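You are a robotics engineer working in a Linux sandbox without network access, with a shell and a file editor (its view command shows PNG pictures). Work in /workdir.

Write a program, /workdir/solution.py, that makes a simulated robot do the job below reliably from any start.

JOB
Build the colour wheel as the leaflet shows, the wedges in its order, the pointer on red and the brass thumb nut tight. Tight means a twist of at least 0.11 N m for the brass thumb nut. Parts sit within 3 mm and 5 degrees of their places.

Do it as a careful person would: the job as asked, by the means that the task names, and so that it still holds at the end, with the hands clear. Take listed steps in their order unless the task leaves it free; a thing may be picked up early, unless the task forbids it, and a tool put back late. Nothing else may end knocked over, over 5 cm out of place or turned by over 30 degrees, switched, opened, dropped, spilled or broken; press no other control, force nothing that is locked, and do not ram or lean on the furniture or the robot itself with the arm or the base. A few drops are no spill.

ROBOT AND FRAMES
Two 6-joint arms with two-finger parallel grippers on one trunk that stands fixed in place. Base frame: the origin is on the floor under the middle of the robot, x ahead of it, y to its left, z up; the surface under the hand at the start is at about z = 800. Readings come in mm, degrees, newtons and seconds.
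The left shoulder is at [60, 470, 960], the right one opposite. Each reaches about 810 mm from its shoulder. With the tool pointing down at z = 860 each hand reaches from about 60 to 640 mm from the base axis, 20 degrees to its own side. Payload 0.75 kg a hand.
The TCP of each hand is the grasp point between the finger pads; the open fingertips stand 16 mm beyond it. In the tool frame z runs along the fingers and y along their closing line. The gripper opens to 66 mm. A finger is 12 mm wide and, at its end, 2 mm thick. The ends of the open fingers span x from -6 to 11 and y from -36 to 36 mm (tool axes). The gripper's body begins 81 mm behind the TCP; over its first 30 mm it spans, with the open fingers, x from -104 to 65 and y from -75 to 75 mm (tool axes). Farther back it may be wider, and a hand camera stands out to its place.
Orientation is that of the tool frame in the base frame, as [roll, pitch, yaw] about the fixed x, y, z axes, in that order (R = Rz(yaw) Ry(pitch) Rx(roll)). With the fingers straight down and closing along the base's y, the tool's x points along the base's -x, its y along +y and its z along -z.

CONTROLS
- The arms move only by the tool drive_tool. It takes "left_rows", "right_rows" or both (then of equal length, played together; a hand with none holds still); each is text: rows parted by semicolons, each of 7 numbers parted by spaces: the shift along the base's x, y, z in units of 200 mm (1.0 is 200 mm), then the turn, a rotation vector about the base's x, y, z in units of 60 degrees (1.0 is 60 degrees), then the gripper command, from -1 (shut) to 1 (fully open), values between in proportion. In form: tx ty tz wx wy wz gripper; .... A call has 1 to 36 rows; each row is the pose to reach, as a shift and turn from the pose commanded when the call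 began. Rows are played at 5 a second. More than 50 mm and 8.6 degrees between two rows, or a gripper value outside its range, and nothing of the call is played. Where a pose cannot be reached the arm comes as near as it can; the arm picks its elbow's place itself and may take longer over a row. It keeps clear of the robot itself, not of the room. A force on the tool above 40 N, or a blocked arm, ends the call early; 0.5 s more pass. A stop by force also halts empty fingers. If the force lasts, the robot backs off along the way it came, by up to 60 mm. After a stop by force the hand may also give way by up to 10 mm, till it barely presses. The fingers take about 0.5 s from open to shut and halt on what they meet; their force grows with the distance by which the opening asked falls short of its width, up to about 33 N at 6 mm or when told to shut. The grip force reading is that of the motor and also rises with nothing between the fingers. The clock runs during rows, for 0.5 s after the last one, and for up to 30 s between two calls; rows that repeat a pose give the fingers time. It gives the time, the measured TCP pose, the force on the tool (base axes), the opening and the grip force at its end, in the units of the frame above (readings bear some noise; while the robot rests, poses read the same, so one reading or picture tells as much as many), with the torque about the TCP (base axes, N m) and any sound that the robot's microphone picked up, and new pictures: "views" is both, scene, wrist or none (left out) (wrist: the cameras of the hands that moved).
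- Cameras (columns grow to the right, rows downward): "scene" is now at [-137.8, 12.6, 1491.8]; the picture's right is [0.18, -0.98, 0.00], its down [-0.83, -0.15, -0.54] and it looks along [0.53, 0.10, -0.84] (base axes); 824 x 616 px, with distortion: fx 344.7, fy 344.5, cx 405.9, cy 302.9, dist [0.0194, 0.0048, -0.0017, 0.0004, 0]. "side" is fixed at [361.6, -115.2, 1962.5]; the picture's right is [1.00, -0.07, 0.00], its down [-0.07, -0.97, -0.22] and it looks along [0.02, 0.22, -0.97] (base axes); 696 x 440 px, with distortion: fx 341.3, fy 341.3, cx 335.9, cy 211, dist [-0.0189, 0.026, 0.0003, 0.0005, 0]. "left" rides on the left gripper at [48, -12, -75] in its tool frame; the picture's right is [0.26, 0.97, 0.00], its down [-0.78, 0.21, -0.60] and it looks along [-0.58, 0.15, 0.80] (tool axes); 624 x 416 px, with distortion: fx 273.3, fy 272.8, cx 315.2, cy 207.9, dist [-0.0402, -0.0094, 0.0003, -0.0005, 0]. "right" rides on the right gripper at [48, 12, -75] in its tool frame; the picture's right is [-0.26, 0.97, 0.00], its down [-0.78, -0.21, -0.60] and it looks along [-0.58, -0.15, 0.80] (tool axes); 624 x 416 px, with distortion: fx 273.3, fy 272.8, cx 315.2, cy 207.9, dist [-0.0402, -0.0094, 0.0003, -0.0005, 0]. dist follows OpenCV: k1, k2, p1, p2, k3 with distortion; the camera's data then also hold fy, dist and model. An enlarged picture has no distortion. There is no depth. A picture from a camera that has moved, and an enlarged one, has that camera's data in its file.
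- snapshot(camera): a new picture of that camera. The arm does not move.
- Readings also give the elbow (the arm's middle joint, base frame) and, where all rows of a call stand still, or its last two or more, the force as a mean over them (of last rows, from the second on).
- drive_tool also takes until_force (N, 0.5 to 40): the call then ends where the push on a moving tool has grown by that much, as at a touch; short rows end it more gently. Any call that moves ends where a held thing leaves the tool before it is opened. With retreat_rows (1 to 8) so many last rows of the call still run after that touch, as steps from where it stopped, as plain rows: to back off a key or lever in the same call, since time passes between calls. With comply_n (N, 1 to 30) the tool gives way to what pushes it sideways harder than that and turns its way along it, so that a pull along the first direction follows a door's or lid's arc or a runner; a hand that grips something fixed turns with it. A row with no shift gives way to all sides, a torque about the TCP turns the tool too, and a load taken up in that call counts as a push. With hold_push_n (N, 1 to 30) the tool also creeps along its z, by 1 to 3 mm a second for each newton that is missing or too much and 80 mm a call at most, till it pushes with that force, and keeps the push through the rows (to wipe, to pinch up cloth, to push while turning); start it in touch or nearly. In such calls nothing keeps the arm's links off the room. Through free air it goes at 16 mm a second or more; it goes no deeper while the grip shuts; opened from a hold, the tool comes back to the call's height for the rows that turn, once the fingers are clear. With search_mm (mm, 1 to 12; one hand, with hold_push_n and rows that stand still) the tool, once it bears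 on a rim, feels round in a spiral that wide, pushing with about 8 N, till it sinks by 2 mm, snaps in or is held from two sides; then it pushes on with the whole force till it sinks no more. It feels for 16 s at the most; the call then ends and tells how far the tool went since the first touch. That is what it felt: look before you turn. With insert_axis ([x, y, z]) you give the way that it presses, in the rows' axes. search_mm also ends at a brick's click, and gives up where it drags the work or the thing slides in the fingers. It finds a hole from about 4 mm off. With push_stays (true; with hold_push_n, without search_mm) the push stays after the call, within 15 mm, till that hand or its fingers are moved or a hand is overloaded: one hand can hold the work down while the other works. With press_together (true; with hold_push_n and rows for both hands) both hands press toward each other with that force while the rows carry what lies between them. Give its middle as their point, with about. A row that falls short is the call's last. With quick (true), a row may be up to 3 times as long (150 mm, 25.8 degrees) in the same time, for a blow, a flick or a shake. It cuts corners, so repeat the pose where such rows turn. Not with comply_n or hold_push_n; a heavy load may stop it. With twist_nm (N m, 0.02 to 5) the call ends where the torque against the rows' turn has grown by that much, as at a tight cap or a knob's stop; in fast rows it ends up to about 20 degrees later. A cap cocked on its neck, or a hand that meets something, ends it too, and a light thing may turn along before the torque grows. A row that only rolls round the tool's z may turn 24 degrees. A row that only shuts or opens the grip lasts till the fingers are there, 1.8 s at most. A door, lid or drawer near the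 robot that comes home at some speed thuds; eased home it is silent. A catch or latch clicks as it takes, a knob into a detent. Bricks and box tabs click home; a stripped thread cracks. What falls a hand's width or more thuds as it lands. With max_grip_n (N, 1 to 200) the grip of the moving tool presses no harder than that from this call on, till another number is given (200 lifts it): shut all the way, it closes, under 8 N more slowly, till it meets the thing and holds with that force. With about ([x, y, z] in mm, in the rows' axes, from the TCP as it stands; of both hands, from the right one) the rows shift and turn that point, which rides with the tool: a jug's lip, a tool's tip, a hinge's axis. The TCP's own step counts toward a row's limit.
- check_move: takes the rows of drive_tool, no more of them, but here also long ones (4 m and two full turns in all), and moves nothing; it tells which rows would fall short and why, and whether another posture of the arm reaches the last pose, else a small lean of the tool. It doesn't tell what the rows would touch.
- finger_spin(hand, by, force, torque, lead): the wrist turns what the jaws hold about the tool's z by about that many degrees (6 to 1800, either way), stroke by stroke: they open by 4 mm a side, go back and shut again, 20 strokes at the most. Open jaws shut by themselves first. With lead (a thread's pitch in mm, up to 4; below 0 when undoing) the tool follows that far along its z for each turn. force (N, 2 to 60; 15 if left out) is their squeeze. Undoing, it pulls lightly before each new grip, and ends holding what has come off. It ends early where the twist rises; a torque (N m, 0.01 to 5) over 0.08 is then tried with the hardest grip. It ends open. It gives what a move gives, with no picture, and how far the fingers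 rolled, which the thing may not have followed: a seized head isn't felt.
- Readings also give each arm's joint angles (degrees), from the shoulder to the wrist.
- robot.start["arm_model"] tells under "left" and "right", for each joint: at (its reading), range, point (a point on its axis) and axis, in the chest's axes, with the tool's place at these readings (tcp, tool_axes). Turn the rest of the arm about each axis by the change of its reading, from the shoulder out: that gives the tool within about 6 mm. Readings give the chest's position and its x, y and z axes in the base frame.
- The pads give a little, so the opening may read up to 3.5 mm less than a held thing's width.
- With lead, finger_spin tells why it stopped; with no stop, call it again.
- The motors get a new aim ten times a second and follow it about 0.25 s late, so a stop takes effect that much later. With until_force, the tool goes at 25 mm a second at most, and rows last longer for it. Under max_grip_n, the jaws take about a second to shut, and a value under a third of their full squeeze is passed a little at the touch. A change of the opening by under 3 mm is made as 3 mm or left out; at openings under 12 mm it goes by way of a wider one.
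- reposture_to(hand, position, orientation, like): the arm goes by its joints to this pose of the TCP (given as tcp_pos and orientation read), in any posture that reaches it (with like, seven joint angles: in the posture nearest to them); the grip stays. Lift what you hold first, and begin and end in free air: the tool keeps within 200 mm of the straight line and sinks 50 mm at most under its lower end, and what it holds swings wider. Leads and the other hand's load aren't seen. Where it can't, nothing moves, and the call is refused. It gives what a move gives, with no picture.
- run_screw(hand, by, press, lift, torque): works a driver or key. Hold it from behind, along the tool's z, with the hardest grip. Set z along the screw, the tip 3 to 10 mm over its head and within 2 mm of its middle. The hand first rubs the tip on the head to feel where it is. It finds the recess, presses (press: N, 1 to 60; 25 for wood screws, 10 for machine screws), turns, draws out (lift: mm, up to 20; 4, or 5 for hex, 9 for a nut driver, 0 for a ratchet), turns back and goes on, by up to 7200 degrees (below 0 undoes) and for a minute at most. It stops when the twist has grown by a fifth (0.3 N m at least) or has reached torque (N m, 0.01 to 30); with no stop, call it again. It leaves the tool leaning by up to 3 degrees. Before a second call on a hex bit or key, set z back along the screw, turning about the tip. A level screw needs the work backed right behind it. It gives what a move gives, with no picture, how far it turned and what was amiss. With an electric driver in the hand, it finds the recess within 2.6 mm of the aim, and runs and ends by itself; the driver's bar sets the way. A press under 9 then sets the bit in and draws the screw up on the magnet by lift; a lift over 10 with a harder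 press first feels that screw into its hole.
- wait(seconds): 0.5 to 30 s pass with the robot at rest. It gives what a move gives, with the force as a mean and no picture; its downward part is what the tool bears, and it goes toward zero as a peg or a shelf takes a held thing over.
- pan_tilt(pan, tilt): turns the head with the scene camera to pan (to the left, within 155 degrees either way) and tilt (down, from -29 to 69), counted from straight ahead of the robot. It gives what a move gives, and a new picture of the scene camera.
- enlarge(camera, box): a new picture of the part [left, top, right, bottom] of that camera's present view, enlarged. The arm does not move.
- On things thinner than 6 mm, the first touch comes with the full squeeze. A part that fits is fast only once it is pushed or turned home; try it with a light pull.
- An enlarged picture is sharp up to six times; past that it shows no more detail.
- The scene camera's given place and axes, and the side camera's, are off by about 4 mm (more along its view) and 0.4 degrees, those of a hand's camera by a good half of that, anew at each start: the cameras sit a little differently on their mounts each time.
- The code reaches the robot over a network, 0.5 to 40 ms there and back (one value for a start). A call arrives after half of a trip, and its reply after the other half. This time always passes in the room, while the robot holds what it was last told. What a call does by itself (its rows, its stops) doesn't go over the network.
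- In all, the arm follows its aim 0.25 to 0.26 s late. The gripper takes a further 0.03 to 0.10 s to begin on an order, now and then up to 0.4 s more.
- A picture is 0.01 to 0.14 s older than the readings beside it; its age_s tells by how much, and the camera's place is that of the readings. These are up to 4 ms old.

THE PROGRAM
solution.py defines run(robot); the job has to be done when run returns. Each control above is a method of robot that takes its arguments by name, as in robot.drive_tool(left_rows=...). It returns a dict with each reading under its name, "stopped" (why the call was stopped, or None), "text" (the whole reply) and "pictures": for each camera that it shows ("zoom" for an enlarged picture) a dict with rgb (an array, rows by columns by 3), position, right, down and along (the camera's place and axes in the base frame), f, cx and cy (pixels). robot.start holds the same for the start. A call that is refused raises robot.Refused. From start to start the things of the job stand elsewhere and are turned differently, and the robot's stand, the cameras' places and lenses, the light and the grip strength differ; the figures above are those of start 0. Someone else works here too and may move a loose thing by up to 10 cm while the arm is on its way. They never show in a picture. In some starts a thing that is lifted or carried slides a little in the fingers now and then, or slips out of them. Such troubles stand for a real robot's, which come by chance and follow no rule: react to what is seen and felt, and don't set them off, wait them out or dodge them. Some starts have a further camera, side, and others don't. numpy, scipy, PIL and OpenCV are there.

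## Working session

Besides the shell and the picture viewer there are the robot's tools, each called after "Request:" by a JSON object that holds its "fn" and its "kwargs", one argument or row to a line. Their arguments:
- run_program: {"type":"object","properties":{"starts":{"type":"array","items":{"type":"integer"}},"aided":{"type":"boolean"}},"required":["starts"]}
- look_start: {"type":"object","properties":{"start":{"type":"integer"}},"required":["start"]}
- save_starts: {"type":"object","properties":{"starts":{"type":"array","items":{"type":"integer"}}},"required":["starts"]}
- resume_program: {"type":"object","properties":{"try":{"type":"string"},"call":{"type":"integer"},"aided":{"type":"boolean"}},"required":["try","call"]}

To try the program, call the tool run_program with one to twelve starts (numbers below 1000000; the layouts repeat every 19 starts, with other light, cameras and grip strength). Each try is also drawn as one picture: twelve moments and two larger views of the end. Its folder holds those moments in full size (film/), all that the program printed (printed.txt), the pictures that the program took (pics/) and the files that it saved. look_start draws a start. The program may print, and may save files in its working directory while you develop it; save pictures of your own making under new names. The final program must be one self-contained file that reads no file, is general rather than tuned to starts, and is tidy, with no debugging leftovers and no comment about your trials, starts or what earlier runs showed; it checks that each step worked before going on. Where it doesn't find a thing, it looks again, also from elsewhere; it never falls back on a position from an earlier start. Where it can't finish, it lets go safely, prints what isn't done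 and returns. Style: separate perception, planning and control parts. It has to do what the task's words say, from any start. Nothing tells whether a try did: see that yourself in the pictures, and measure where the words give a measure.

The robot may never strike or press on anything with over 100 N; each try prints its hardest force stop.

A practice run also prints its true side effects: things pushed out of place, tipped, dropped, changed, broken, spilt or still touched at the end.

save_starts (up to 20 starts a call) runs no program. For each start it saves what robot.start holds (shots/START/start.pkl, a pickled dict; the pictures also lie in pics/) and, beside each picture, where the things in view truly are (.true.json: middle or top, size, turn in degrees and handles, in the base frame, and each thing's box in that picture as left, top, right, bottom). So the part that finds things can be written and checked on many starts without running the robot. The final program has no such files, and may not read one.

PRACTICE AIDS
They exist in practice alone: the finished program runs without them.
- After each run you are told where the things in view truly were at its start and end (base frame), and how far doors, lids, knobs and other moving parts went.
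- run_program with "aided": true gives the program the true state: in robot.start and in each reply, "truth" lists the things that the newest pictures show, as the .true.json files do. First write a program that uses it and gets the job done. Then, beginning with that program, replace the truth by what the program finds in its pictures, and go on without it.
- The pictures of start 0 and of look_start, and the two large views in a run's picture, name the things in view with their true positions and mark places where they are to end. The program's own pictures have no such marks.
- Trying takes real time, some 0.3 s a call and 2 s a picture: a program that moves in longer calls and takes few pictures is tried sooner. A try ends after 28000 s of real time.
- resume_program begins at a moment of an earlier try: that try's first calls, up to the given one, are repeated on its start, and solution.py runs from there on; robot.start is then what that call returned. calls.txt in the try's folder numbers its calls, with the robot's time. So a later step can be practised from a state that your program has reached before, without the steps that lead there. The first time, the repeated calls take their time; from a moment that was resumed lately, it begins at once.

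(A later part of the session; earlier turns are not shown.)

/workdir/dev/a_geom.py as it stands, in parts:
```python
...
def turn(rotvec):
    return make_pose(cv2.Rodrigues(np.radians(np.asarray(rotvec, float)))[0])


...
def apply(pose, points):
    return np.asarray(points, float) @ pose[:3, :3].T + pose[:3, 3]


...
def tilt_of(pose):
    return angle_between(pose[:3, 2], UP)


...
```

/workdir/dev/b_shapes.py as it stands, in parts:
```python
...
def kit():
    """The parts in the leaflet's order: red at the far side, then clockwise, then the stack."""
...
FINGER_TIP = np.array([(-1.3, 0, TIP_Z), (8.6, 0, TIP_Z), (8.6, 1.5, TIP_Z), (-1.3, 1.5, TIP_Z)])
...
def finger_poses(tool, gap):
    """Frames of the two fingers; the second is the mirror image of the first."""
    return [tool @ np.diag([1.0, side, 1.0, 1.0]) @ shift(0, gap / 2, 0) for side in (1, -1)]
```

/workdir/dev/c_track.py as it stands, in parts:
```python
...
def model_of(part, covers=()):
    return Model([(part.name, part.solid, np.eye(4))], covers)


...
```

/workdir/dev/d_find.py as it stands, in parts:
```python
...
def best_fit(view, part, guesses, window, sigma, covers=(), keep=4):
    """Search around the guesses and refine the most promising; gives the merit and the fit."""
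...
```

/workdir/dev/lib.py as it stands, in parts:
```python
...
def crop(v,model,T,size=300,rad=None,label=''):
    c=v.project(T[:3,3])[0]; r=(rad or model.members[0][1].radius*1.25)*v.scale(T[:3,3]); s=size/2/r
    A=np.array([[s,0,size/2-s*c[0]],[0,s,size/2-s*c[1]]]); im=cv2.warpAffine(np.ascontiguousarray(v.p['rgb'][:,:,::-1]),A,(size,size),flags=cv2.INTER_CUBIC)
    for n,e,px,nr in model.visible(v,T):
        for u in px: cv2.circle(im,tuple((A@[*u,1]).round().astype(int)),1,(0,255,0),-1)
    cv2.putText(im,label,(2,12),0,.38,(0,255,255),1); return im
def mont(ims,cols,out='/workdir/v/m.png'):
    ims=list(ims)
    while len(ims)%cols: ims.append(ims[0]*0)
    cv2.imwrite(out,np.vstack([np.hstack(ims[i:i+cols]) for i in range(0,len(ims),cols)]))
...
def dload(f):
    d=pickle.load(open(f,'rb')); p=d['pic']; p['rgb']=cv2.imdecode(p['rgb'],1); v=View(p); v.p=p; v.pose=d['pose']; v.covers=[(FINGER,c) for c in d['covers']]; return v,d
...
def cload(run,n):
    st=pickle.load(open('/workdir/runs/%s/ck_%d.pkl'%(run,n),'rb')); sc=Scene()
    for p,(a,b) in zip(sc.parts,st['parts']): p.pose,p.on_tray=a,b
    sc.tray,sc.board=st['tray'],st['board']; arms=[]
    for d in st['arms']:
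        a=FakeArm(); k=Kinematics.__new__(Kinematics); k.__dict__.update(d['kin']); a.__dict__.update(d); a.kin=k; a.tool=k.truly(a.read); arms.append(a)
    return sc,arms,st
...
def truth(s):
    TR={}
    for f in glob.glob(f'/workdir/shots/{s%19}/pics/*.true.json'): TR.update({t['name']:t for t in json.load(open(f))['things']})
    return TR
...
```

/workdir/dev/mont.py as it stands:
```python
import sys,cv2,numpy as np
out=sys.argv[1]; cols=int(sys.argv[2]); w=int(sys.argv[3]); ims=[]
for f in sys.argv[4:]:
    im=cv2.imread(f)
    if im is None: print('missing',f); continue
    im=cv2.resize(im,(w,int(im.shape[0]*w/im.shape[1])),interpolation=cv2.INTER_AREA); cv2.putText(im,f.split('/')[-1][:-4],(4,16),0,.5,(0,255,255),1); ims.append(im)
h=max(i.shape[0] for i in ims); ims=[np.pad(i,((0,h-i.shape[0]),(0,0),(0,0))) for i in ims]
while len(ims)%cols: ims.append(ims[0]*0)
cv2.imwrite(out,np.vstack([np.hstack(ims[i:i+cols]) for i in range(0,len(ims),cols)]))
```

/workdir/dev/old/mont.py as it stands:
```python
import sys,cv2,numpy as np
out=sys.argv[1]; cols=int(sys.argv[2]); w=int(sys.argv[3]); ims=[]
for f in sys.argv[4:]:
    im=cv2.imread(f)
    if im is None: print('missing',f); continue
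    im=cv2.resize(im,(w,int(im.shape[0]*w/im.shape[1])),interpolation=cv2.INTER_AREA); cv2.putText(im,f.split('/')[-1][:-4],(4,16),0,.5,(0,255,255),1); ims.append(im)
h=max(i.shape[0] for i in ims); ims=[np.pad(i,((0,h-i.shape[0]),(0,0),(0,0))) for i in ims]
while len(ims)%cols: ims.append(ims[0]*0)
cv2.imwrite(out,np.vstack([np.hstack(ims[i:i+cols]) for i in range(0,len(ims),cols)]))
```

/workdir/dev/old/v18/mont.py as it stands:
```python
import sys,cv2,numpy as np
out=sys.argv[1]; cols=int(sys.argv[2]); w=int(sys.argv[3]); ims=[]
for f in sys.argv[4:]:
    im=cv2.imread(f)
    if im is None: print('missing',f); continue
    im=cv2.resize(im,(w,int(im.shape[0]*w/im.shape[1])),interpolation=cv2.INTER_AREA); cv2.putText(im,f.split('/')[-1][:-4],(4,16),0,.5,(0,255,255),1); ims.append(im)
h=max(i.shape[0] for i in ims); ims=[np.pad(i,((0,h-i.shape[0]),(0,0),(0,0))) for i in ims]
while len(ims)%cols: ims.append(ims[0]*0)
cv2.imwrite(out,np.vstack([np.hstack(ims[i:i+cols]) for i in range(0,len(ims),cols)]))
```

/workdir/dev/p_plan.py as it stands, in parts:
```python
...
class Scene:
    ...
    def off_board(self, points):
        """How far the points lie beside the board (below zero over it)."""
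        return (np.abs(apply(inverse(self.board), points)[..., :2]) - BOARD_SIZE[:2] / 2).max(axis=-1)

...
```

```bash
cd /workdir/runs; ls | tail -30; cd 023*; cut -c1-170 log.txt | grep -v -e '^survey' -e neighbour -e '^board' | head -220
```

```text
011_start17
011_start18
011_start6
012_start6
013_start6
014_start6
015_start0
015_start17
015_start2
015_start4
015_start6
015_start7
016_start7
017_start13
018_start1
018_start12
018_start13
018_start16
018_start23
018_start38
019_start16
020_start12
020_start13
020_start16
020_start5
020_start8
020_start9
021_start12
022_start12
023_start13
CHECKPOINT 333 draw_near t 628.2 cpu 1
1 tray r 0.74 396 [-0.7 -2.1  0.8] [-1.   0.7 -0.1] t 634.9
2 tray r 0.80 253 [-0.8  0.9 -2.5] [ 0.6 -0.7  0.7] t 639.7
   at [0.1 0.7 1.4] [ 0.1 -0.  -0. ] F [-0.4, -1.0, 3.4]
   at [ 1.9  1.  -3.3] [ 0.   0.  -0.2] F [18.5, 18.0, -4.9]
CHECKPOINT 344 inspect t 654.0 cpu 2
3 wheel 0.79 492 [492.1 -56.6 814.3] yaw -15.2
4 SEAT red 0.92/0.92 off 0.2 [-0.5 -0.1  0.5] [0.  0.4 0.2]
5 SEAT orange 0.88/0.99 off 0.6 [ 0.6  0.6 -0.6] [0.6 0.8 0.3]
6 SEAT yellow 0.92/0.99 off 0.8 [ 0.6 -0.2  0.2] [ 0.8 -0.1  0. ]
7 SEAT green 0.98/0.98 off 0.9 [-0.1  0.3 -0.7] [ 1.2 -1.2 -0.7]
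8 SEAT teal 0.95/0.95 off 0.7 [0.9 0.1 0.6] [-0.2 -0.8  0.3]
9 SEAT blue 0.95/0.95 off 0.6 [-0.3 -1.1 -1.3] [-0.3 -0.6  0.4]
10 SEAT purple 0.82/0.95 off 0.6 [ 0.3 -0.9 -0.5] [-0.4  0.1  0.3]
11 SEAT pink 0.98/0.98 off 0.9 [ 0.  -0.4 -0.2] [-1.1  0.7 -0.1]
CHECKPOINT 347 <lambda> t 659.8 cpu 4
== plan hub left 2.3 take lean 27 gap 66 seat
12 part hub 0.88/0.88 [489.7 312.3 822.4] tilt 2.2 [ 1.6 -0.1  4.9] [0.5 0.9 0. ]
13 part hub 0.86/0.86 [490.4 313.1 823.4] tilt 2.6 [0.7 0.8 1. ] [ 0.6  0.2 -0. ]
   at [-0.5  0.5  0. ] [ 0.3 -0.  -0.2] F [10.8, -1.4, -4.7]
   shut 48.7 50.0 32.8
14 held 0.77/0.77 51 [ 5.1  0.4 14.6] [-0.9  0.4  0.5] [-0.1 -0.4  0. ] gap 48.7
CHECKPOINT 357 place t 680.1 cpu 4
== plan hub left 1.5  seat
15 tray l 0.76 182 [-1.8 -0.8  0.5] [ 0.6 -0.3  0.5] t 685.0
16 held 0.83/0.83 56 [ 5.4  0.3 14.3] [ 0.3 -0.2 -0.3] [ 0.4 -0.3 -0.2] gap 48.7
17 tray l 0.75 167 [0.6 2.9 0.1] [-1.1  0.3 -0.3] t 688.5
   at [-0.5 -0.5  0. ] [-0.  0.  0.] F [18.7, -24.7, 0.8]
18 held 0.84/0.84 56 [ 5.4  0.3 14.4] [ 0. -0.  0.] [-0.   0.1  0. ] gap 48.7
19 tray l 0.75 154 [0.2 0.7 0.4] [ 0.  -0.   0.1] t 690.8
   at [-0.3  0.2 -0.6] [-0.   0.1 -0. ] F [18.9, -24.3, 0.3]
   at [-0.   0.9 -0.1] [ 0.2 -0.  -0.1] F [-3.7, 5.3, 2.1]
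   at [-0.1 -0.4  1.4] [-0.1 -0.2 -0.2] F [4.2, -4.8, 4.8]
   at [-0.2 -0.4  0.9] [-0.  -0.1 -0.2] F [4.0, -4.8, 3.6]
   at [ 0.1 -0.7  1.5] [-0.2  0.   0.2] F [2.1, -3.0, 8.0]
   at [-0.  -0.6  5.6] [-0.3 -0.   0.2] F [3.0, -2.9, 8.4]
20 tray l 0.75 270 [-0.2 -0.4  0.2] [ 0.1  0.1 -0. ] t 706.5
21 SEAT hub 0.98/0.98 off 0.1 [-1.1  0.4  2. ] [ 0.4  0.7 15.2]
CHECKPOINT 373 <lambda> t 706.5 cpu 8
== plan pointer right 1.2 take lean 12 gap 48 seat
22 part pointer 0.91/0.91 [ 550.6 -418.2  821.8] tilt 4.9 [ 2.  -1.9 -0.3] [ 2.3  0.8 -1.1]
23 part pointer 0.87/0.87 [ 550.7 -417.8  821.1] tilt 4.3 [ 0.1  0.4 -0.7] [-0.6  0.4  0.1]
   at [-1.1  1.  -1.4] [ 0.3  0.5 -0.1] F [-3.5, 0.6, 2.8]
   shut 28.8 30.0 33.0
24 held 0.78/0.78 47 [ 2.   0.1 12.9] [-1.1  0.1 -0.5] [ 0.7 -3.6 -0. ] gap 28.8
CHECKPOINT 385 place t 730.3 cpu 8
== plan pointer right 0.3  seat
   STOP 386 drive_tool stopped in row 11 (right hand): the held thing left the tool; the commanded pose is now the measured one
TROUBLE the right arm stopped early: stopped in row 11 (right hand): the held thing left the tool; the commanded pose is now the measured one
CHECKPOINT 386 recover t 733.5 cpu 8
25 wheel 0.78 525 [492.3 -56.7 814.2] yaw -15.2
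26 wheel 0.77 514 [492.2 -56.8 814.1] yaw -15.2
27 SEAT red 0.93/0.93 off 0.3 [-0.4 -0.1  0.4] [0.1 0.5 0.3]
28 SEAT orange 0.99/0.99 off 0.6 [ 0.6  0.5 -0.5] [0.6 0.7 0.3]
29 SEAT yellow 0.97/0.99 off 0.9 [ 0.7 -0.2  0.2] [ 0.7 -0.3 -0. ]
30 SEAT green 0.93/0.93 off 0.7 [ 0.4 -0.2  0. ] [ 1.  -1.1 -0.5]
31 SEAT teal 0.89/0.89 off 0.8 [ 0.7 -0.   0.4] [-0.6 -0.7  0.6]
32 SEAT blue 0.98/0.98 off 0.7 [-0.3 -1.  -1.2] [-0.3 -0.5  0.6]
33 SEAT purple 0.82/0.94 off 0.6 [ 0.4 -1.  -0.6] [-0.4 -0.1  0.4]
34 SEAT pink 0.97/0.97 off 0.9 [ 0.1 -0.4 -0.3] [-1.2  0.7 -0.2]
35 SEAT hub 0.87/0.88 off 0.4 [-1.2  0.2  1.1] [ 0.1 -1.1 15.2]
CHECKPOINT 397 <lambda> t 742.9 cpu 15
== plan pointer right 0.6 take lean 16 gap 36 seat
36 part pointer 0.83/0.83 [ 534.4 -328.7  819.1] tilt 2.1 [ 9.7 -2.7  3.9] [ 0.3 -0.3  1.3]
37 part pointer 0.83/0.83 [ 534.9 -328.7  818.9] tilt 3.0 [ 0.4  0.  -0.3] [ 1.5  1.8 -0. ]
   at [0.9 0.3 1.2] [-0.  -0.3 -0.1] F [1.3, -0.7, 5.1]
   shut 17.1 18.0 32.8
38 held 0.79/0.79 37 [26.  -0.1 19.4] [ 0.6 -0.1 -0.3] [-0.2  3.   0.4] gap 17.1
CHECKPOINT 406 place t 764.7 cpu 15
== plan pointer right 0.3  seat
39 tray r 0.79 182 [ 1.7 -3.1  0.8] [0.4 0.7 0.6] t 770.4
40 held 0.82/0.82 38 [25.8 -0.2 19.4] [-0.1 -0.2  0. ] [ 0.4 -1.1 -0.2] gap 17.1
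41 tray r 0.70 142 [-0.6  2.8  1.7] [-1.1 -2.8 -0.6] t 777.4
   at [-0.9 -0.5 -0.7] [-0.3  0.1  0.1] F [1.5, 0.1, -5.9]
42 held 0.74/0.74 34 [25.9 -0.3 19.2] [ 0.1 -0.  -0.2] [-0.3  0.1 -0. ] gap 17.1
43 tray r 0.78 129 [1.1 0.1 0. ] [0.3 0.3 0.2] t 782.6
   at [-0.1  0.8  0.1] [0.7 0.1 0. ] F [-12.9, -16.6, -1.1]
   at [ 0.1 -0.3  0.4] [0.2 0.2 0.1] F [2.0, 2.5, 4.5]
   at [ 0.1 -0.3  1.1] [ 0. -0.  0.] F [1.6, 2.4, 5.9]
   at [ 0.3 -0.3  2.9] [ 0.1 -0.1 -0.2] F [1.8, 1.5, 7.5]
44 tray r 0.75 231 [-0.2  0.4 -0.1] [-0.3  0.5 -0.4] t 799.8
45 SEAT pointer 0.85/0.85 off 1.1 [-0.7 -0.6  1.7] [-0.7  0.2 -0.6]
CHECKPOINT 427 <lambda> t 799.8 cpu 19
== plan nut left 12.4 take lean 20 gap 46 spot [440.5  69.9 822.4] tilt 45
46 part nut 0.81/0.81 [647.6 287.4 815.8] tilt 90.1 [-0.8 -0.9  4.2] [-0.5  4.8 -1.1]
47 part nut 0.67/0.67 [647.8 286.3 816.1] tilt 90.3 [ 0.2 -1.1  0.3] [ 1.2  0.6 -0.3]
   at [ 1.3 -0.4  4.7] [-0.5 -0.4 -0.2] F [-26.1, 5.4, 3.7]
   shut 0.0 28.0 25.3
TROUBLE the fingers missed the nut
CHECKPOINT 438 recover t 826.8 cpu 21
48 wheel 0.75 544 [492.2 -56.8 814.2] yaw -15.2
49 wheel 0.74 541 [492.2 -56.8 814.2] yaw -15.2
50 SEAT red 0.92/0.92 off 0.2 [-0.2 -0.1  0.2] [0.1 0.2 0.2]
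51 SEAT orange 0.99/0.99 off 0.6 [ 0.7  0.6 -0.5] [0.6 0.8 0.3]
52 SEAT yellow 0.99/0.99 off 0.9 [ 0.7 -0.1  0.2] [ 0.7 -0.3 -0.1]
53 SEAT green 0.96/0.96 off 0.8 [ 0.3 -0.  -0.2] [ 1.1 -1.1 -0.7]
54 SEAT teal 0.89/0.89 off 0.8 [ 0.7 -0.   0.4] [-0.8 -0.7  0.8]
55 SEAT blue 0.98/0.98 off 0.7 [-0.3 -1.  -1.2] [-0.3 -0.6  0.6]
56 SEAT purple 0.82/0.94 off 0.7 [ 0.4 -1.  -0.5] [-0.4 -0.1  0.4]
57 SEAT pink 0.96/0.96 off 0.8 [ 0.2 -0.5 -0.4] [-1.2  0.7 -0.3]
58 SEAT pointer 0.80/0.80 off 1.3 [-0.4 -0.1  0.2] [-0.2 -1.7 -0.5]
CHECKPOINT 448 <lambda> t 837.2 cpu 25
== plan nut left 8.4 take lean 28 gap 46 spot [440.2  49.8 822.5] tilt 30
59 part nut 0.27/0.35 [636.4 222.  820.6] tilt 92.2 [ 9.2 11.3 -1.7] [0.2 0.4 0.1]
60 sighting nut 0.49 [645.2 222.1 813.4] 89
61 sighting nut 0.60 [640.7 219.1 811.6] 21
== plan nut left 6.9 take lean 26 gap 46 spot [440.2  49.8 820. ] tilt 0
62 part nut 0.79/0.79 [641.1 217.6 808.5] tilt 91.6 [ 0.5 -1.5 -3.1] [ 15.1 105.7  12.4]
== plan nut left 33.0 take lean 28 gap 46 spot [440.7  69.8 823. ] tilt 90
63 part nut 0.64/0.64 [641.7 219.6 810.9] tilt 93.6 [0.6 2.  2.4] [-17.5   6.5   1.5]
64 part nut 0.72/0.72 [644.  219.  815.1] tilt 90.6 [ 2.2 -0.7  4.2] [-18.7   1.6   0.6]
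   at [0.5 2.8 5.7] [-0.3  0.1  0.3] F [9.8, -3.0, 4.0]
   shut 0.0 28.0 26.3
TROUBLE the fingers missed the nut
CHECKPOINT 464 recover t 875.5 cpu 31
65 wheel 0.74 542 [492.1 -56.8 814.3] yaw -15.2
66 wheel 0.76 555 [492.3 -56.7 814.1] yaw -15.2
67 SEAT red 0.94/0.94 off 0.2 [-0.2 -0.1  0.2] [-0.1  0.3  0.2]
68 SEAT orange 0.98/0.98 off 0.6 [ 0.6  0.5 -0.6] [0.6 0.8 0.3]
69 SEAT yellow 0.99/0.99 off 0.8 [ 0.7 -0.   0.1] [ 0.7 -0.1  0. ]
70 SEAT green 0.96/0.96 off 0.8 [ 0.3 -0.1 -0.1] [ 1.1 -1.1 -0.6]
71 SEAT teal 0.90/0.90 off 0.8 [ 0.5 -0.   0.3] [-0.7 -0.6  0.8]
72 SEAT blue 0.98/0.98 off 0.8 [-0.2 -1.1 -1.3] [-0.5 -1.   0.4]
73 SEAT purple 0.79/0.93 off 0.6 [ 0.3 -0.8 -0.4] [-0.4 -0.1  0.4]
74 SEAT pink 0.96/0.96 off 0.8 [ 0.2 -0.4 -0.3] [-1.1  0.7 -0.2]
75 SEAT pointer 0.83/0.83 off 1.3 [-0.5 -0.   0.3] [-0.4 -1.7 -0.5]
CHECKPOINT 475 <lambda> t 887.4 cpu 36
== plan nut left 34.8 take lean 32 gap 46 spot [436.7  50.8 823. ] tilt 90
76 part nut 0.60/0.73 [645.2 222.6 815.6] tilt 87.4 [1.2 3.6 0.5] [-19.8   1.5   0.8]
77 part nut 0.15/0.33 [643.9 223.6 816.7] tilt 178.5 [-1.3  1.   1.1] [ 76.2  64.1 -56.8]
TROUBLE the nut is no longer where it was
CHECKPOINT 479 recover t 903.1 cpu 37
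78 wheel 0.74 542 [492.1 -56.8 814.3] yaw -15.2
79 wheel 0.76 555 [492.4 -56.7 814. ] yaw -15.2
80 SEAT red 0.94/0.94 off 0.2 [-0.2 -0.1  0.2] [-0.1  0.3  0.1]
81 SEAT orange 0.99/0.99 off 0.6 [ 0.6  0.6 -0.6] [0.6 0.8 0.2]
82 SEAT yellow 0.98/0.99 off 0.9 [ 0.7 -0.1  0.2] [ 0.7 -0.1  0. ]
83 SEAT green 0.97/0.97 off 0.8 [ 0.2 -0.  -0.2] [ 1.  -1.1 -0.6]
84 SEAT teal 0.90/0.90 off 0.8 [ 0.5 -0.   0.2] [-0.8 -0.7  0.9]
85 SEAT blue 0.98/0.98 off 0.7 [-0.3 -1.1 -1.4] [-0.4 -0.7  0.5]
86 SEAT purple 0.80/0.94 off 0.6 [ 0.3 -0.9 -0.4] [-0.4 -0.   0.3]
87 SEAT pink 0.96/0.96 off 0.8 [ 0.2 -0.4 -0.3] [-1.1  0.7 -0.2]
88 SEAT pointer 0.84/0.84 off 1.4 [-0.5 -0.   0.3] [-0.4 -1.7 -0.5]
CHECKPOINT 489 <lambda> t 912.4 cpu 41
== plan nut left 24.5 take lean 39 gap 40 spot [441.2  72.5 823.1] tilt 60
89 part nut 0.73/0.73 [647.7 223.1 817.9] tilt 90.0 [2.6 0.6 2.3] [-19.   7.   0.]
== plan nut left 34.8 take lean 32 gap 46 spot [440.8  52.5 823. ] tilt 90
90 part nut 0.32/0.87 [648.5 221.9 811.5] tilt 81.6 [ 0.8 -1.2 -6.4] [-21.7  -3.8  -1.1]
91 sighting nut 0.54 [650.4 221.8 802.7] 171
92 sighting nut 0.60 [646.6 216.  802.7] 166
== plan nut None inf  seat
93 sighting nut 0.54 [627.2 210.7 822.2] 93
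94 sighting nut 0.40 [769.7 170.8 809.4] 10
95 sighting nut 0.34 [743.1 531.3 809.2] 48
96 sighting nut 0.36 [ 433.3 -124.8  861.7] 93
97 sighting nut 0.20 [ 614.1 -430.7  815. ] 139
98 sighting nut 0.52 [632.9 218.1 821.3] 28
99 sighting nut 0.51 [631.7 225.  821.5] 23
100 sighting nut 0.34 [467.9 -41.1 844.1] 96
101 sighting nut 0.70 [628.9 197.7 822.3] 78
== plan nut left 14.0 take lean 22 gap 46 spot [441.2  72.5 823.1] tilt 60
102 part nut 0.27/0.27 [635.9 218.7 821.1] tilt 136.9 [ 7.  21.  -1.2] [147.2  37.5 -80.8]
103 sighting nut 0.01 [525.5 686.8 804.5] 49
104 sighting nut 0.11 [762.2 474.8 810.2] 51
105 sighting nut 0.43 [ 763.2 -455.1  814.7] 51
106 sighting nut 0.53 [ 446.6 -137.3  848.9] 66
107 sighting nut 0.28 [ 729.3 -573.6  805.5] 23
108 sighting nut 0.41 [ 786.6 -463.9  817. ] 135
TROUBLE the nut is not to be found within reach
CHECKPOINT 528 recover t 1027.7 cpu 74
109 wheel 0.74 541 [492.2 -56.8 814.2] yaw -15.2
110 wheel 0.75 542 [492.2 -56.8 814.2] yaw -15.2
111 SEAT red 0.91/0.91 off 0.2 [-0.3 -0.1  0.2] [0.  0.3 0.2]
112 SEAT orange 0.99/0.99 off 0.6 [ 0.6  0.6 -0.5] [0.6 0.7 0.3]
113 SEAT yellow 0.98/0.99 off 0.9 [ 0.7 -0.1  0.2] [ 0.7 -0.3 -0.1]
114 SEAT green 0.95/0.95 off 0.9 [ 0.4 -0.1 -0. ] [ 1.1 -1.1 -0.7]
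115 SEAT teal 0.90/0.90 off 0.8 [0.7 0.  0.4] [-0.7 -0.7  0.8]
116 SEAT blue 0.99/0.99 off 0.7 [-0.3 -1.1 -1.4] [-0.4 -0.6  0.6]
117 SEAT purple 0.82/0.94 off 0.7 [ 0.4 -0.8 -0.4] [-0.4 -0.2  0.5]
118 SEAT pink 0.95/0.95 off 0.8 [ 0.2 -0.4 -0.3] [-1.1  0.7 -0.2]
119 SEAT pointer 0.80/0.80 off 1.2 [-0.5 -0.1  0.2] [-0.4 -1.6 -0.5]
CHECKPOINT 538 <lambda> t 1036.8 cpu 79
== plan nut left 10.2 take lean 27 gap 46 spot [436.7  51.2 822.5] tilt 30
120 part nut 0.54/0.54 [643.5 221.9 814.5] tilt 91.9 [5.6 8.3 2.1] [ 3.5 -0.6  3.6]
121 part nut 0.51/0.51 [640.2 219.8 811.4] tilt 90.5 [-3.3 -2.  -3.1] [ 2.7  0.8 -1.1]
   at [ 0.8 -0.4  2.3] [-0.1 -0.3 -0. ] F [-15.9, 8.3, 3.9]
   shut 26.7 28.0 33.2
122 held 0.45/0.55 36 [ 5.1  0.6 10.5] [1.3 0.6 1.1] [0.2 1.4 0.5] gap 26.7
CHECKPOINT 547 place t 1061.5 cpu 81
== plan nut left 7.2  spot [436.7  51.2 822.5] tilt 30
CHECKPOINT 552 <lambda> t 1075.0 cpu 82
== plan nut right 5.9 take lean 21 gap 46 seat
123 part nut 0.61/0.61 [429.4  49.9 812.5] tilt 1.5 [-7.3 -1.3 -7.5] [ -1.7   0.1 -90. ]
124 part nut 0.48/0.48 [429.9  50.5 811.7] tilt 1.3 [ 0.4  0.6 -0.8] [ -1.4  -0.9 -90. ]
TROUBLE the nut is no longer where it was
CHECKPOINT 557 recover t 1092.0 cpu 84
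125 wheel 0.75 544 [492.2 -56.8 814.2] yaw -15.2
126 wheel 0.75 544 [492.1 -56.8 814.3] yaw -15.2
127 SEAT red 0.91/0.91 off 0.2 [-0.2 -0.1  0.2] [-0.   0.2  0.2]
128 SEAT orange 0.99/0.99 off 0.6 [ 0.6  0.6 -0.5] [0.6 0.7 0.3]
129 SEAT yellow 0.99/0.99 off 0.8 [ 0.7 -0.1  0.2] [ 0.7 -0.1  0.1]
130 SEAT green 0.96/0.96 off 0.8 [ 0.1  0.1 -0.4] [ 1.1 -1.  -0.7]
131 SEAT teal 0.90/0.90 off 0.8 [ 0.7 -0.   0.4] [-0.8 -0.7  0.8]
132 SEAT blue 0.98/0.98 off 0.6 [-0.2 -0.9 -1.1] [-0.3 -0.5  0.6]
133 SEAT purple 0.80/0.93 off 0.6 [ 0.4 -1.  -0.5] [-0.4 -0.1  0.5]
134 SEAT pink 0.96/0.96 off 0.8 [ 0.2 -0.5 -0.4] [-1.2  0.7 -0.2]
135 SEAT pointer 0.80/0.80 off 1.2 [-0.5 -0.1  0.2] [-0.2 -1.6 -0.5]
CHECKPOINT 567 <lambda> t 1101.8 cpu 88
== plan nut right 6.3 take lean 24 gap 35 seat
136 part nut 0.59/0.60 [431.7  50.1 814. ] tilt 0.9 [2.2 0.2 1.4] [ -0.2  -0.7 -90. ]
137 part nut 0.51/0.58 [432.1  49.7 813.7] tilt 177.9 [ 0.4 -0.3 -0.2] [-165.5   67.8   -0.9]
   at [-0.7  8.5 25.2] [ 1.8 -1.1  0.4] F [-7.7, -13.4, 2.4]
   shut 27.0 28.0 33.1
138 held 0.46/0.46 33 [ 7.8 -0.2 10.9] [ 5.  -0.2  0.3] [ 0.3  2.4 -0.1] gap 27.0
CHECKPOINT 577 place t 1126.9 cpu 91
== plan nut right 2.2  seat
139 held 0.46/0.46 33 [ 7.8 -0.3 11.2] [ 0.1 -0.   0.4] [ 0.5  0.1 -0.3] gap 26.7
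140 tray r 0.67 229 [-5.4  0.7 -3.9] [0.3 0.8 0.7] t 1132.1
   at [ 0.2 -0.2 -1. ] [-0.2 -0.   0. ] F [5.3, 3.7, -4.1]
141 held 0.47/0.47 33 [ 7.8 -0.3 11.2] [0. 0. 0.] [-0.1  0.1  0.1] gap 26.7
```

```bash
cd /workdir/dev; cat lib.py; cat t28.py; python3 t28.py; ls ../shots; cd ../runs/023*; ls d04[67]* d06[234]* d12[0-4]* d13[678]*
```

```text
import pickle,sys,glob,time,os,json
exec(''.join(open('/workdir/dev/'+f).read() for f in ['a_geom.py','b_shapes.py','c_track.py','d_find.py','e_hand.py','k_kin.py','p_plan.py']))
LOG=lambda *a:None
np.set_printoptions(precision=2,suppress=True,linewidth=200)
def load(n):
    p=pickle.load(open(n+'.pkl','rb')); p['rgb']=cv2.imread(n+'.png')[:,:,::-1]; v=View(p); v.p=p; return v
def tname(part): return {'hub':'grey hub','pointer':'white pointer','nut':'brass thumb nut'}.get(part.name,part.name+' wedge')
def tcentre(part,T): return apply(T,{'pointer':[16,0,0],'nut':[0,0,-3]}.get(part.name,[0,0,0]))
def crop(v,model,T,size=300,rad=None,label=''):
    c=v.project(T[:3,3])[0]; r=(rad or model.members[0][1].radius*1.25)*v.scale(T[:3,3]); s=size/2/r
    A=np.array([[s,0,size/2-s*c[0]],[0,s,size/2-s*c[1]]]); im=cv2.warpAffine(np.ascontiguousarray(v.p['rgb'][:,:,::-1]),A,(size,size),flags=cv2.INTER_CUBIC)
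    for n,e,px,nr in model.visible(v,T):
        for u in px: cv2.circle(im,tuple((A@[*u,1]).round().astype(int)),1,(0,255,0),-1)
    cv2.putText(im,label,(2,12),0,.38,(0,255,255),1); return im
def mont(ims,cols,out='/workdir/v/m.png'):
    ims=list(ims)
    while len(ims)%cols: ims.append(ims[0]*0)
    cv2.imwrite(out,np.vstack([np.hstack(ims[i:i+cols]) for i in range(0,len(ims),cols)]))
def readpose(r,h): return make_pose(Rotation.from_euler('xyz',r[h+'_orientation'],degrees=True).as_matrix(),r[h+'_tcp_pos'])
exec(open('/workdir/dev/e_hand2.py').read())
def dload(f):
    d=pickle.load(open(f,'rb')); p=d['pic']; p['rgb']=cv2.imdecode(p['rgb'],1); v=View(p); v.p=p; v.pose=d['pose']; v.covers=[(FINGER,c) for c in d['covers']]; return v,d
class FakeArm: pass
def cload(run,n):
    st=pickle.load(open('/workdir/runs/%s/ck_%d.pkl'%(run,n),'rb')); sc=Scene()
    for p,(a,b) in zip(sc.parts,st['parts']): p.pose,p.on_tray=a,b
    sc.tray,sc.board=st['tray'],st['board']; arms=[]
    for d in st['arms']:
        a=FakeArm(); k=Kinematics.__new__(Kinematics); k.__dict__.update(d['kin']); a.__dict__.update(d); a.kin=k; a.tool=k.truly(a.read); arms.append(a)
    return sc,arms,st
def pload(f):
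    p=json.load(open(f[:-4]+'.json')); p['rgb']=cv2.imread(f)[:,:,::-1]; v=View(p); v.p=p; return v
def truth(s):
    TR={}
    for f in glob.glob(f'/workdir/shots/{s%19}/pics/*.true.json'): TR.update({t['name']:t for t in json.load(open(f))['things']})
    return TR
def overlay(v,model,T):
    im=np.ascontiguousarray(v.p['rgb'][:,:,::-1]).copy()
    for n,e,px,nr in model.visible(v,T):
        for u in px: cv2.circle(im,tuple(u.round().astype(int)),1,(0,255,0),-1)
    return im
from lib import *
for s in range(19):
    T=truth(s); b=T['colour wheel base']['centre']
    d=[np.hypot(b[0]-60,b[1]-y) for y in (470,-470)]
    print(s,b[:2],T['colour wheel base']['yaw'],np.round(d),'ptr',np.round(np.subtract(T['white pointer']['centre'],b)[:2]),'nut',np.round(np.subtract(T['brass thumb nut']['centre'],b)[:2]))
0 [407.0, 76.0] -90.0 [525. 647.] ptr [ -48. -316.] nut [121. 359.]
1 [516.0, -130.0] -90.0 [754. 569.] ptr [  45. -410.] nut [122. 333.]
2 [416.0, -80.0] -90.0 [655. 528.] ptr [ 106. -410.] nut [-57. 205.]
3 [402.0, -78.0] -89.0 [646. 520.] ptr [ -17. -386.] nut [-16. 328.]
4 [516.0, -30.0] -90.0 [677. 634.] ptr [ 113. -309.] nut [125. 296.]
5 [466.0, 70.0] -90.0 [570. 676.] ptr [  54. -406.] nut [-106.  218.]
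6 [366.0, 20.0] -90.0 [544. 578.] ptr [  80. -257.] nut [-39. 385.]
7 [316.0, -80.0] -90.0 [607. 467.] ptr [  41. -302.] nut [-22. 415.]
8 [465.0, 60.0] -90.0 [576. 667.] ptr [  51. -358.] nut [-101.  410.]
9 [466.0, -30.0] -90.0 [644. 599.] ptr [ -15. -373.] nut [-62. 211.]
10 [417.0, -135.0] -89.0 [702. 490.] ptr [  76. -329.] nut [ -5. 378.]
11 [466.0, -130.0] -90.0 [724. 530.] ptr [ -22. -367.] nut [-74. 388.]
12 [466.0, -30.0] -90.0 [644. 599.] ptr [ 122. -277.] nut [118. 203.]
13 [516.0, -30.0] -90.0 [677. 634.] ptr [  33. -372.] nut [123. 312.]
14 [416.0, -30.0] -90.0 [614. 566.] ptr [  93. -285.] nut [103. 342.]
15 [466.0, -80.0] -90.0 [684. 563.] ptr [  79. -426.] nut [ 33. 194.]
16 [466.0, 20.0] -90.0 [606. 636.] ptr [  81. -421.] nut [-77. 346.]
17 [316.0, -30.0] -90.0 [562. 509.] ptr [  38. -345.] nut [ -2. 380.]
18 [366.0, 70.0] -90.0 [504. 621.] ptr [  91. -358.] nut [-54. 390.]
0
1
10
11
12
13
14
15
16
17
18
2
3
4
5
6
7
8
9
d046_nut.jpg
d046_nut.pkl
d047_nut.jpg
d047_nut.pkl
d062_nut.jpg
d062_nut.pkl
d063_nut.jpg
d063_nut.pkl
d064_nut.jpg
d064_nut.pkl
d120_nut.jpg
d120_nut.pkl
d121_nut.jpg
d121_nut.pkl
d122_held_nut.jpg
d122_held_nut.pkl
d123_nut.jpg
d123_nut.pkl
d124_nut.jpg
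d124_nut.pkl
d136_nut.jpg
d136_nut.pkl
d137_nut.jpg
d137_nut.pkl
d138_held_nut.jpg
d138_held_nut.pkl
```

```bash
cd /workdir/runs/023*; python3 /workdir/dev/mont.py /workdir/v/m.png 4 480 d046*.jpg d047*.jpg d064*.jpg d121*.jpg d122*.jpg d123*.jpg d124*.jpg d136*.jpg d137*.jpg d138*.jpg d139*.jpg d141*.jpg
```

```text
(no output)
```

View /workdir/v/m.png

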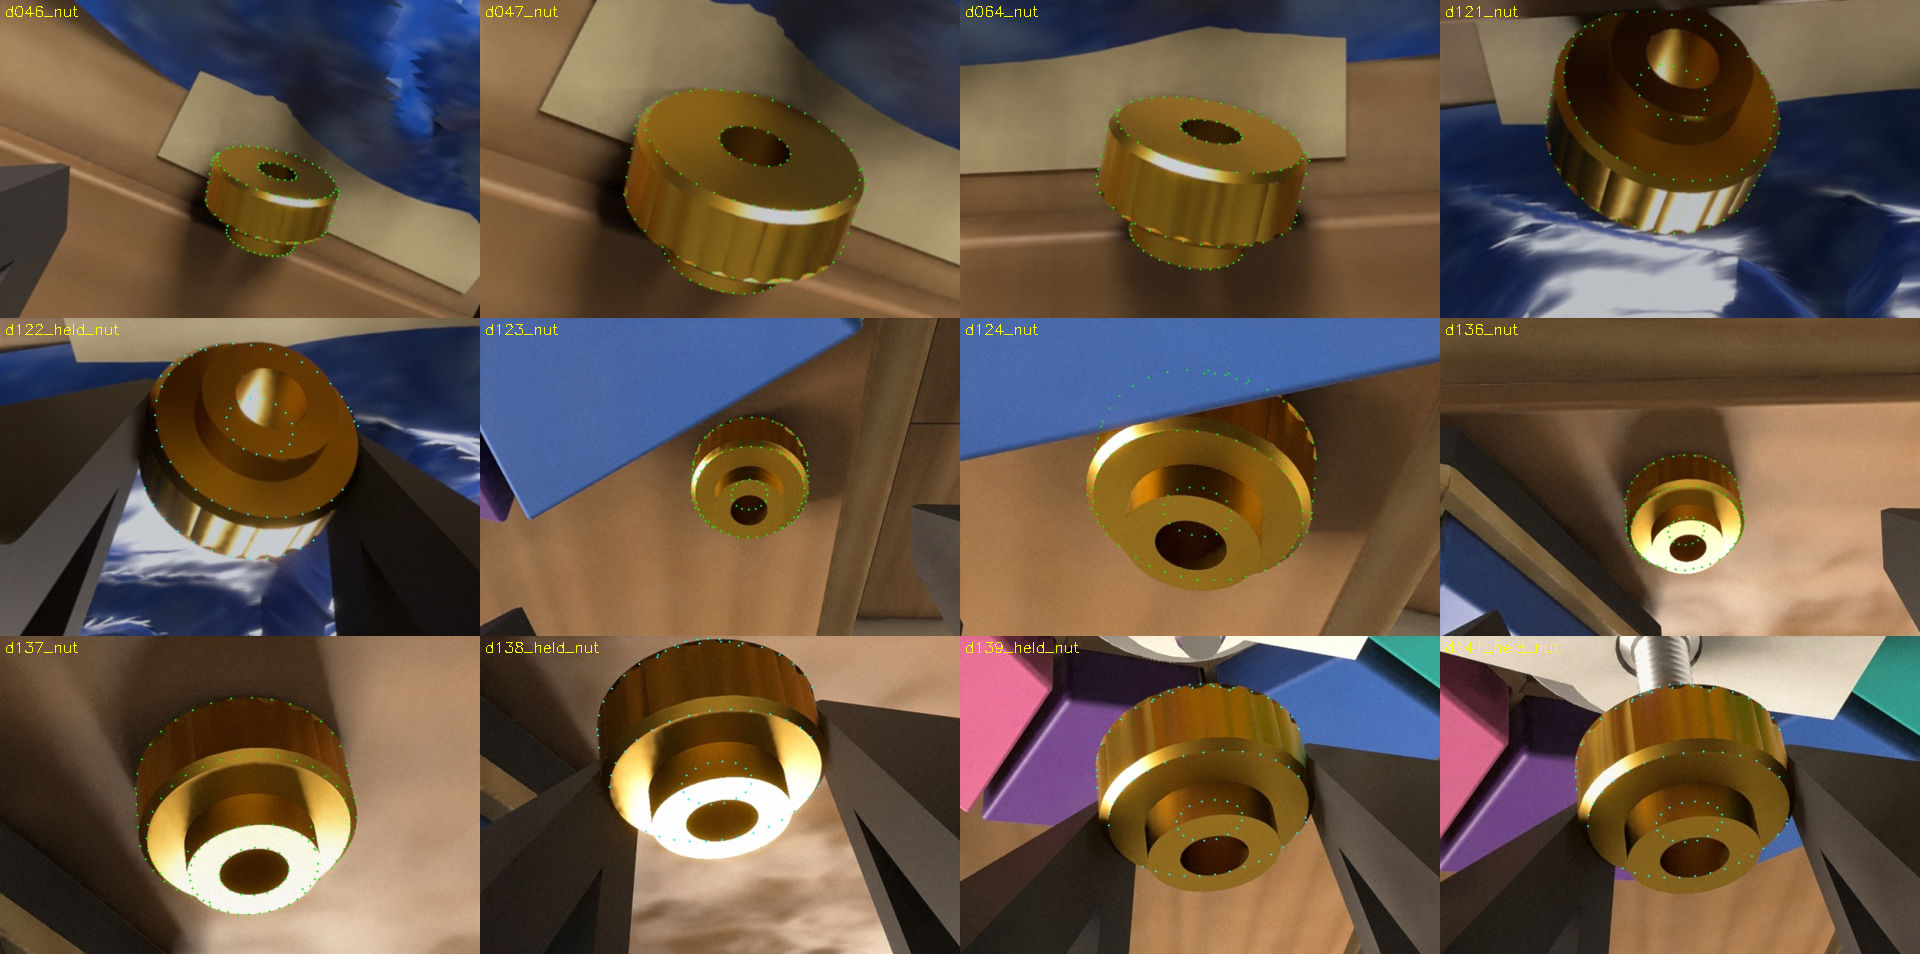

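```bash
cd /workdir/dev; cat > t31.py <<'E'
from lib import *
for s in range(19):
    T=truth(s); b=T['colour wheel base']['centre']; n=T['brass thumb nut']
    print(s,np.round(np.subtract(n['centre'],b)),{k:v for k,v in n.items() if k not in('name','box','centre')})
sc,arms,st=cload('023_start13',427)
print(sc.board, sc.tray[:3,3], sc.parts[-1].pose)
v,d=dload('/workdir/runs/023_start13/d047_nut.pkl'); print(d['fit'])
sc2,arms2,st2=cload('023_start13',438)
take=st2['more'][-1]['takes'][0]; print(take)
for f in finger_poses(take,46): print(apply(f,FINGER_TIP), sc.off_board(apply(f,FINGER_TIP)))
print(arms2[0].tool)
E
python3 t31.py; sed -n 428,440p ../runs/023*/calls.txt | cut -c1-200
```

```text
0 [121. 359. -31.] {'size': [28.0, 28.0, 16.0], 'yaw': -152.0, 'tilt': 51, 'foot_top_z': [794.0, 831.0]}
1 [122. 333. -31.] {'size': [28.0, 28.0, 16.0], 'yaw': -66.0, 'tilt': 37, 'foot_top_z': [794.0, 830.0]}
2 [-57. 205. -26.] {'size': [28.0, 28.0, 16.0], 'yaw': -40.0, 'tilt': 0, 'foot_top_z': [809.0, 825.0]}
3 [-16. 328. -26.] {'size': [28.0, 28.0, 16.0], 'yaw': 175.0, 'tilt': 0, 'foot_top_z': [809.0, 825.0]}
4 [125. 296. -31.] {'size': [28.0, 28.0, 16.0], 'yaw': -64.0, 'tilt': 3, 'foot_top_z': [803.0, 821.0]}
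5 [-106.  218.  -26.] {'size': [28.0, 28.0, 16.0], 'yaw': 72.0, 'tilt': 0, 'foot_top_z': [809.0, 825.0]}
6 [-39. 385. -26.] {'size': [28.0, 28.0, 16.0], 'yaw': 81.0, 'tilt': 0, 'foot_top_z': [809.0, 825.0]}
7 [-22. 415. -35.] {'size': [28.0, 28.0, 16.0], 'yaw': 112.0, 'tilt': 0, 'foot_top_z': [800.0, 816.0]}
8 [-101.  410.  -34.] {'size': [28.0, 28.0, 16.0], 'yaw': 146.0, 'tilt': 11, 'foot_top_z': [798.0, 821.0]}
9 [-62. 211. -26.] {'size': [28.0, 28.0, 16.0], 'yaw': 174.0, 'tilt': 0, 'foot_top_z': [809.0, 825.0]}
10 [ -5. 378. -26.] {'size': [28.0, 28.0, 16.0], 'yaw': 126.0, 'tilt': 0, 'foot_top_z': [809.0, 825.0]}
11 [-74. 388. -26.] {'size': [28.0, 28.0, 16.0], 'yaw': 52.0, 'tilt': 0, 'foot_top_z': [809.0, 825.0]}
12 [118. 203. -28.] {'size': [28.0, 28.0, 16.0], 'yaw': 159.0, 'tilt': 28, 'foot_top_z': [799.0, 830.0]}
13 [123. 312. -29.] {'size': [28.0, 28.0, 16.0], 'yaw': -72.0, 'tilt': 90, 'foot_top_z': [794.0, 833.0]}
14 [103. 342. -26.] {'size': [28.0, 28.0, 16.0], 'yaw': -137.0, 'tilt': 0, 'foot_top_z': [809.0, 825.0]}
15 [ 33. 194. -26.] {'size': [28.0, 28.0, 16.0], 'yaw': 58.0, 'tilt': 0, 'foot_top_z': [809.0, 825.0]}
16 [-77. 346. -26.] {'size': [28.0, 28.0, 16.0], 'yaw': -8.0, 'tilt': 0, 'foot_top_z': [809.0, 825.0]}
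17 [ -2. 380. -26.] {'size': [28.0, 28.0, 16.0], 'yaw': 28.0, 'tilt': 0, 'foot_top_z': [809.0, 825.0]}
18 [-54. 390. -26.] {'size': [28.0, 28.0, 16.0], 'yaw': 3.0, 'tilt': 0, 'foot_top_z': [809.0, 825.0]}
[[  1.     0.02   0.   517.95]
 [ -0.02   1.     0.   -32.04]
 [  0.     0.     1.   804.5 ]
 [  0.     0.     0.     1.  ]] [492.24 -56.81 824.  ] [[  0.19  -0.3    0.93 648.39]
 [ -0.3    0.89   0.35 288.28]
 [ -0.93  -0.35   0.08 811.62]
 [  0.     0.     0.     1.  ]]
[[  0.1   -0.31   0.95 647.83]
 [ -0.31   0.89   0.33 286.33]
 [ -0.95  -0.33  -0.01 816.08]
 [  0.     0.     0.     1.  ]]
[[  0.95   0.31   0.03 652.17]
 [  0.3   -0.88  -0.36 291.62]
 [ -0.08   0.35  -0.93 827.55]
 [  0.     0.     0.     1.  ]]
[[658.57 265.14 820.64]
 [667.98 268.11 819.81]
 [668.44 266.79 820.33]
 [659.03 263.81 821.16]] [21.15 30.48 30.98 21.65]
[[644.3  305.83 804.61]
 [653.71 308.8  803.79]
 [653.25 310.13 803.26]
 [643.84 307.16 804.09]] [ 5.87 15.2  14.7   5.37]
[[  0.96   0.29   0.04 653.81]
 [  0.28  -0.88  -0.37 282.7 ]
 [ -0.07   0.37  -0.93 832.38]
 [  0.     0.     0.     1.  ]]
428 808.6 s drive_tool
429 815.6 s drive_tool
430 815.6 s enlarge
431 818.3 s drive_tool
432 818.3 s enlarge
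433 819.8 s drive_tool
434 821.9 s drive_tool
435 823.2 s drive_tool
436 824.4 s drive_tool
437 825.5 s drive_tool
438 826.8 s drive_tool
439 829.2 s drive_tool
440 830.3 s drive_tool
```

```bash
cd /workdir/dev; cat > t32.py <<'E'
from lib import *
nut=kit()[-1]; ims=[]
for n in ['d046_nut','d047_nut','d064_nut','d120_nut','d121_nut','d123_nut','d124_nut','d136_nut','d137_nut','d122_held_nut','d138_held_nut','d139_held_nut']:
    v,d=dload('/workdir/runs/023_start13/%s.pkl'%n); T=d['fit'] if 'held' not in n else d['tool']@d['fit']
    out=[]
    for P in (T,T@turn([180,0,0])):
        m,f=best_fit(v,nut,[P],3,[20,20,10,8,8,8]); out.append('%.2f/%.2f tilt %.0f'%(m,f.support,tilt_of(f.pose))); ims.append(crop(v,model_of(nut),f.pose,240,label=n[:4]+' '+out[-1]))
    print(n,out)
mont(ims,8)
E
python3 t32.py
```

```text
d046_nut ['0.79/0.79 tilt 90', '0.39/0.41 tilt 90']
d047_nut ['0.63/0.63 tilt 90', '0.34/0.34 tilt 90']
d064_nut ['0.71/0.71 tilt 91', '0.38/0.38 tilt 90']
d120_nut ['0.51/0.51 tilt 93', '0.32/0.50 tilt 91']
d121_nut ['0.53/0.53 tilt 90', '0.22/0.44 tilt 92']
d123_nut ['0.60/0.60 tilt 1', '0.58/0.58 tilt 179']
d124_nut ['0.47/0.48 tilt 1', '0.50/0.50 tilt 177']
d136_nut ['0.59/0.59 tilt 1', '0.56/0.62 tilt 177']
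d137_nut ['0.47/0.53 tilt 178', '0.42/0.47 tilt 3']
d122_held_nut ['0.46/0.55 tilt 90', '0.44/0.45 tilt 90']
d138_held_nut ['0.47/0.47 tilt 2', '0.43/0.49 tilt 178']
d139_held_nut ['0.32/0.37 tilt 1', '0.56/0.56 tilt 178']
```

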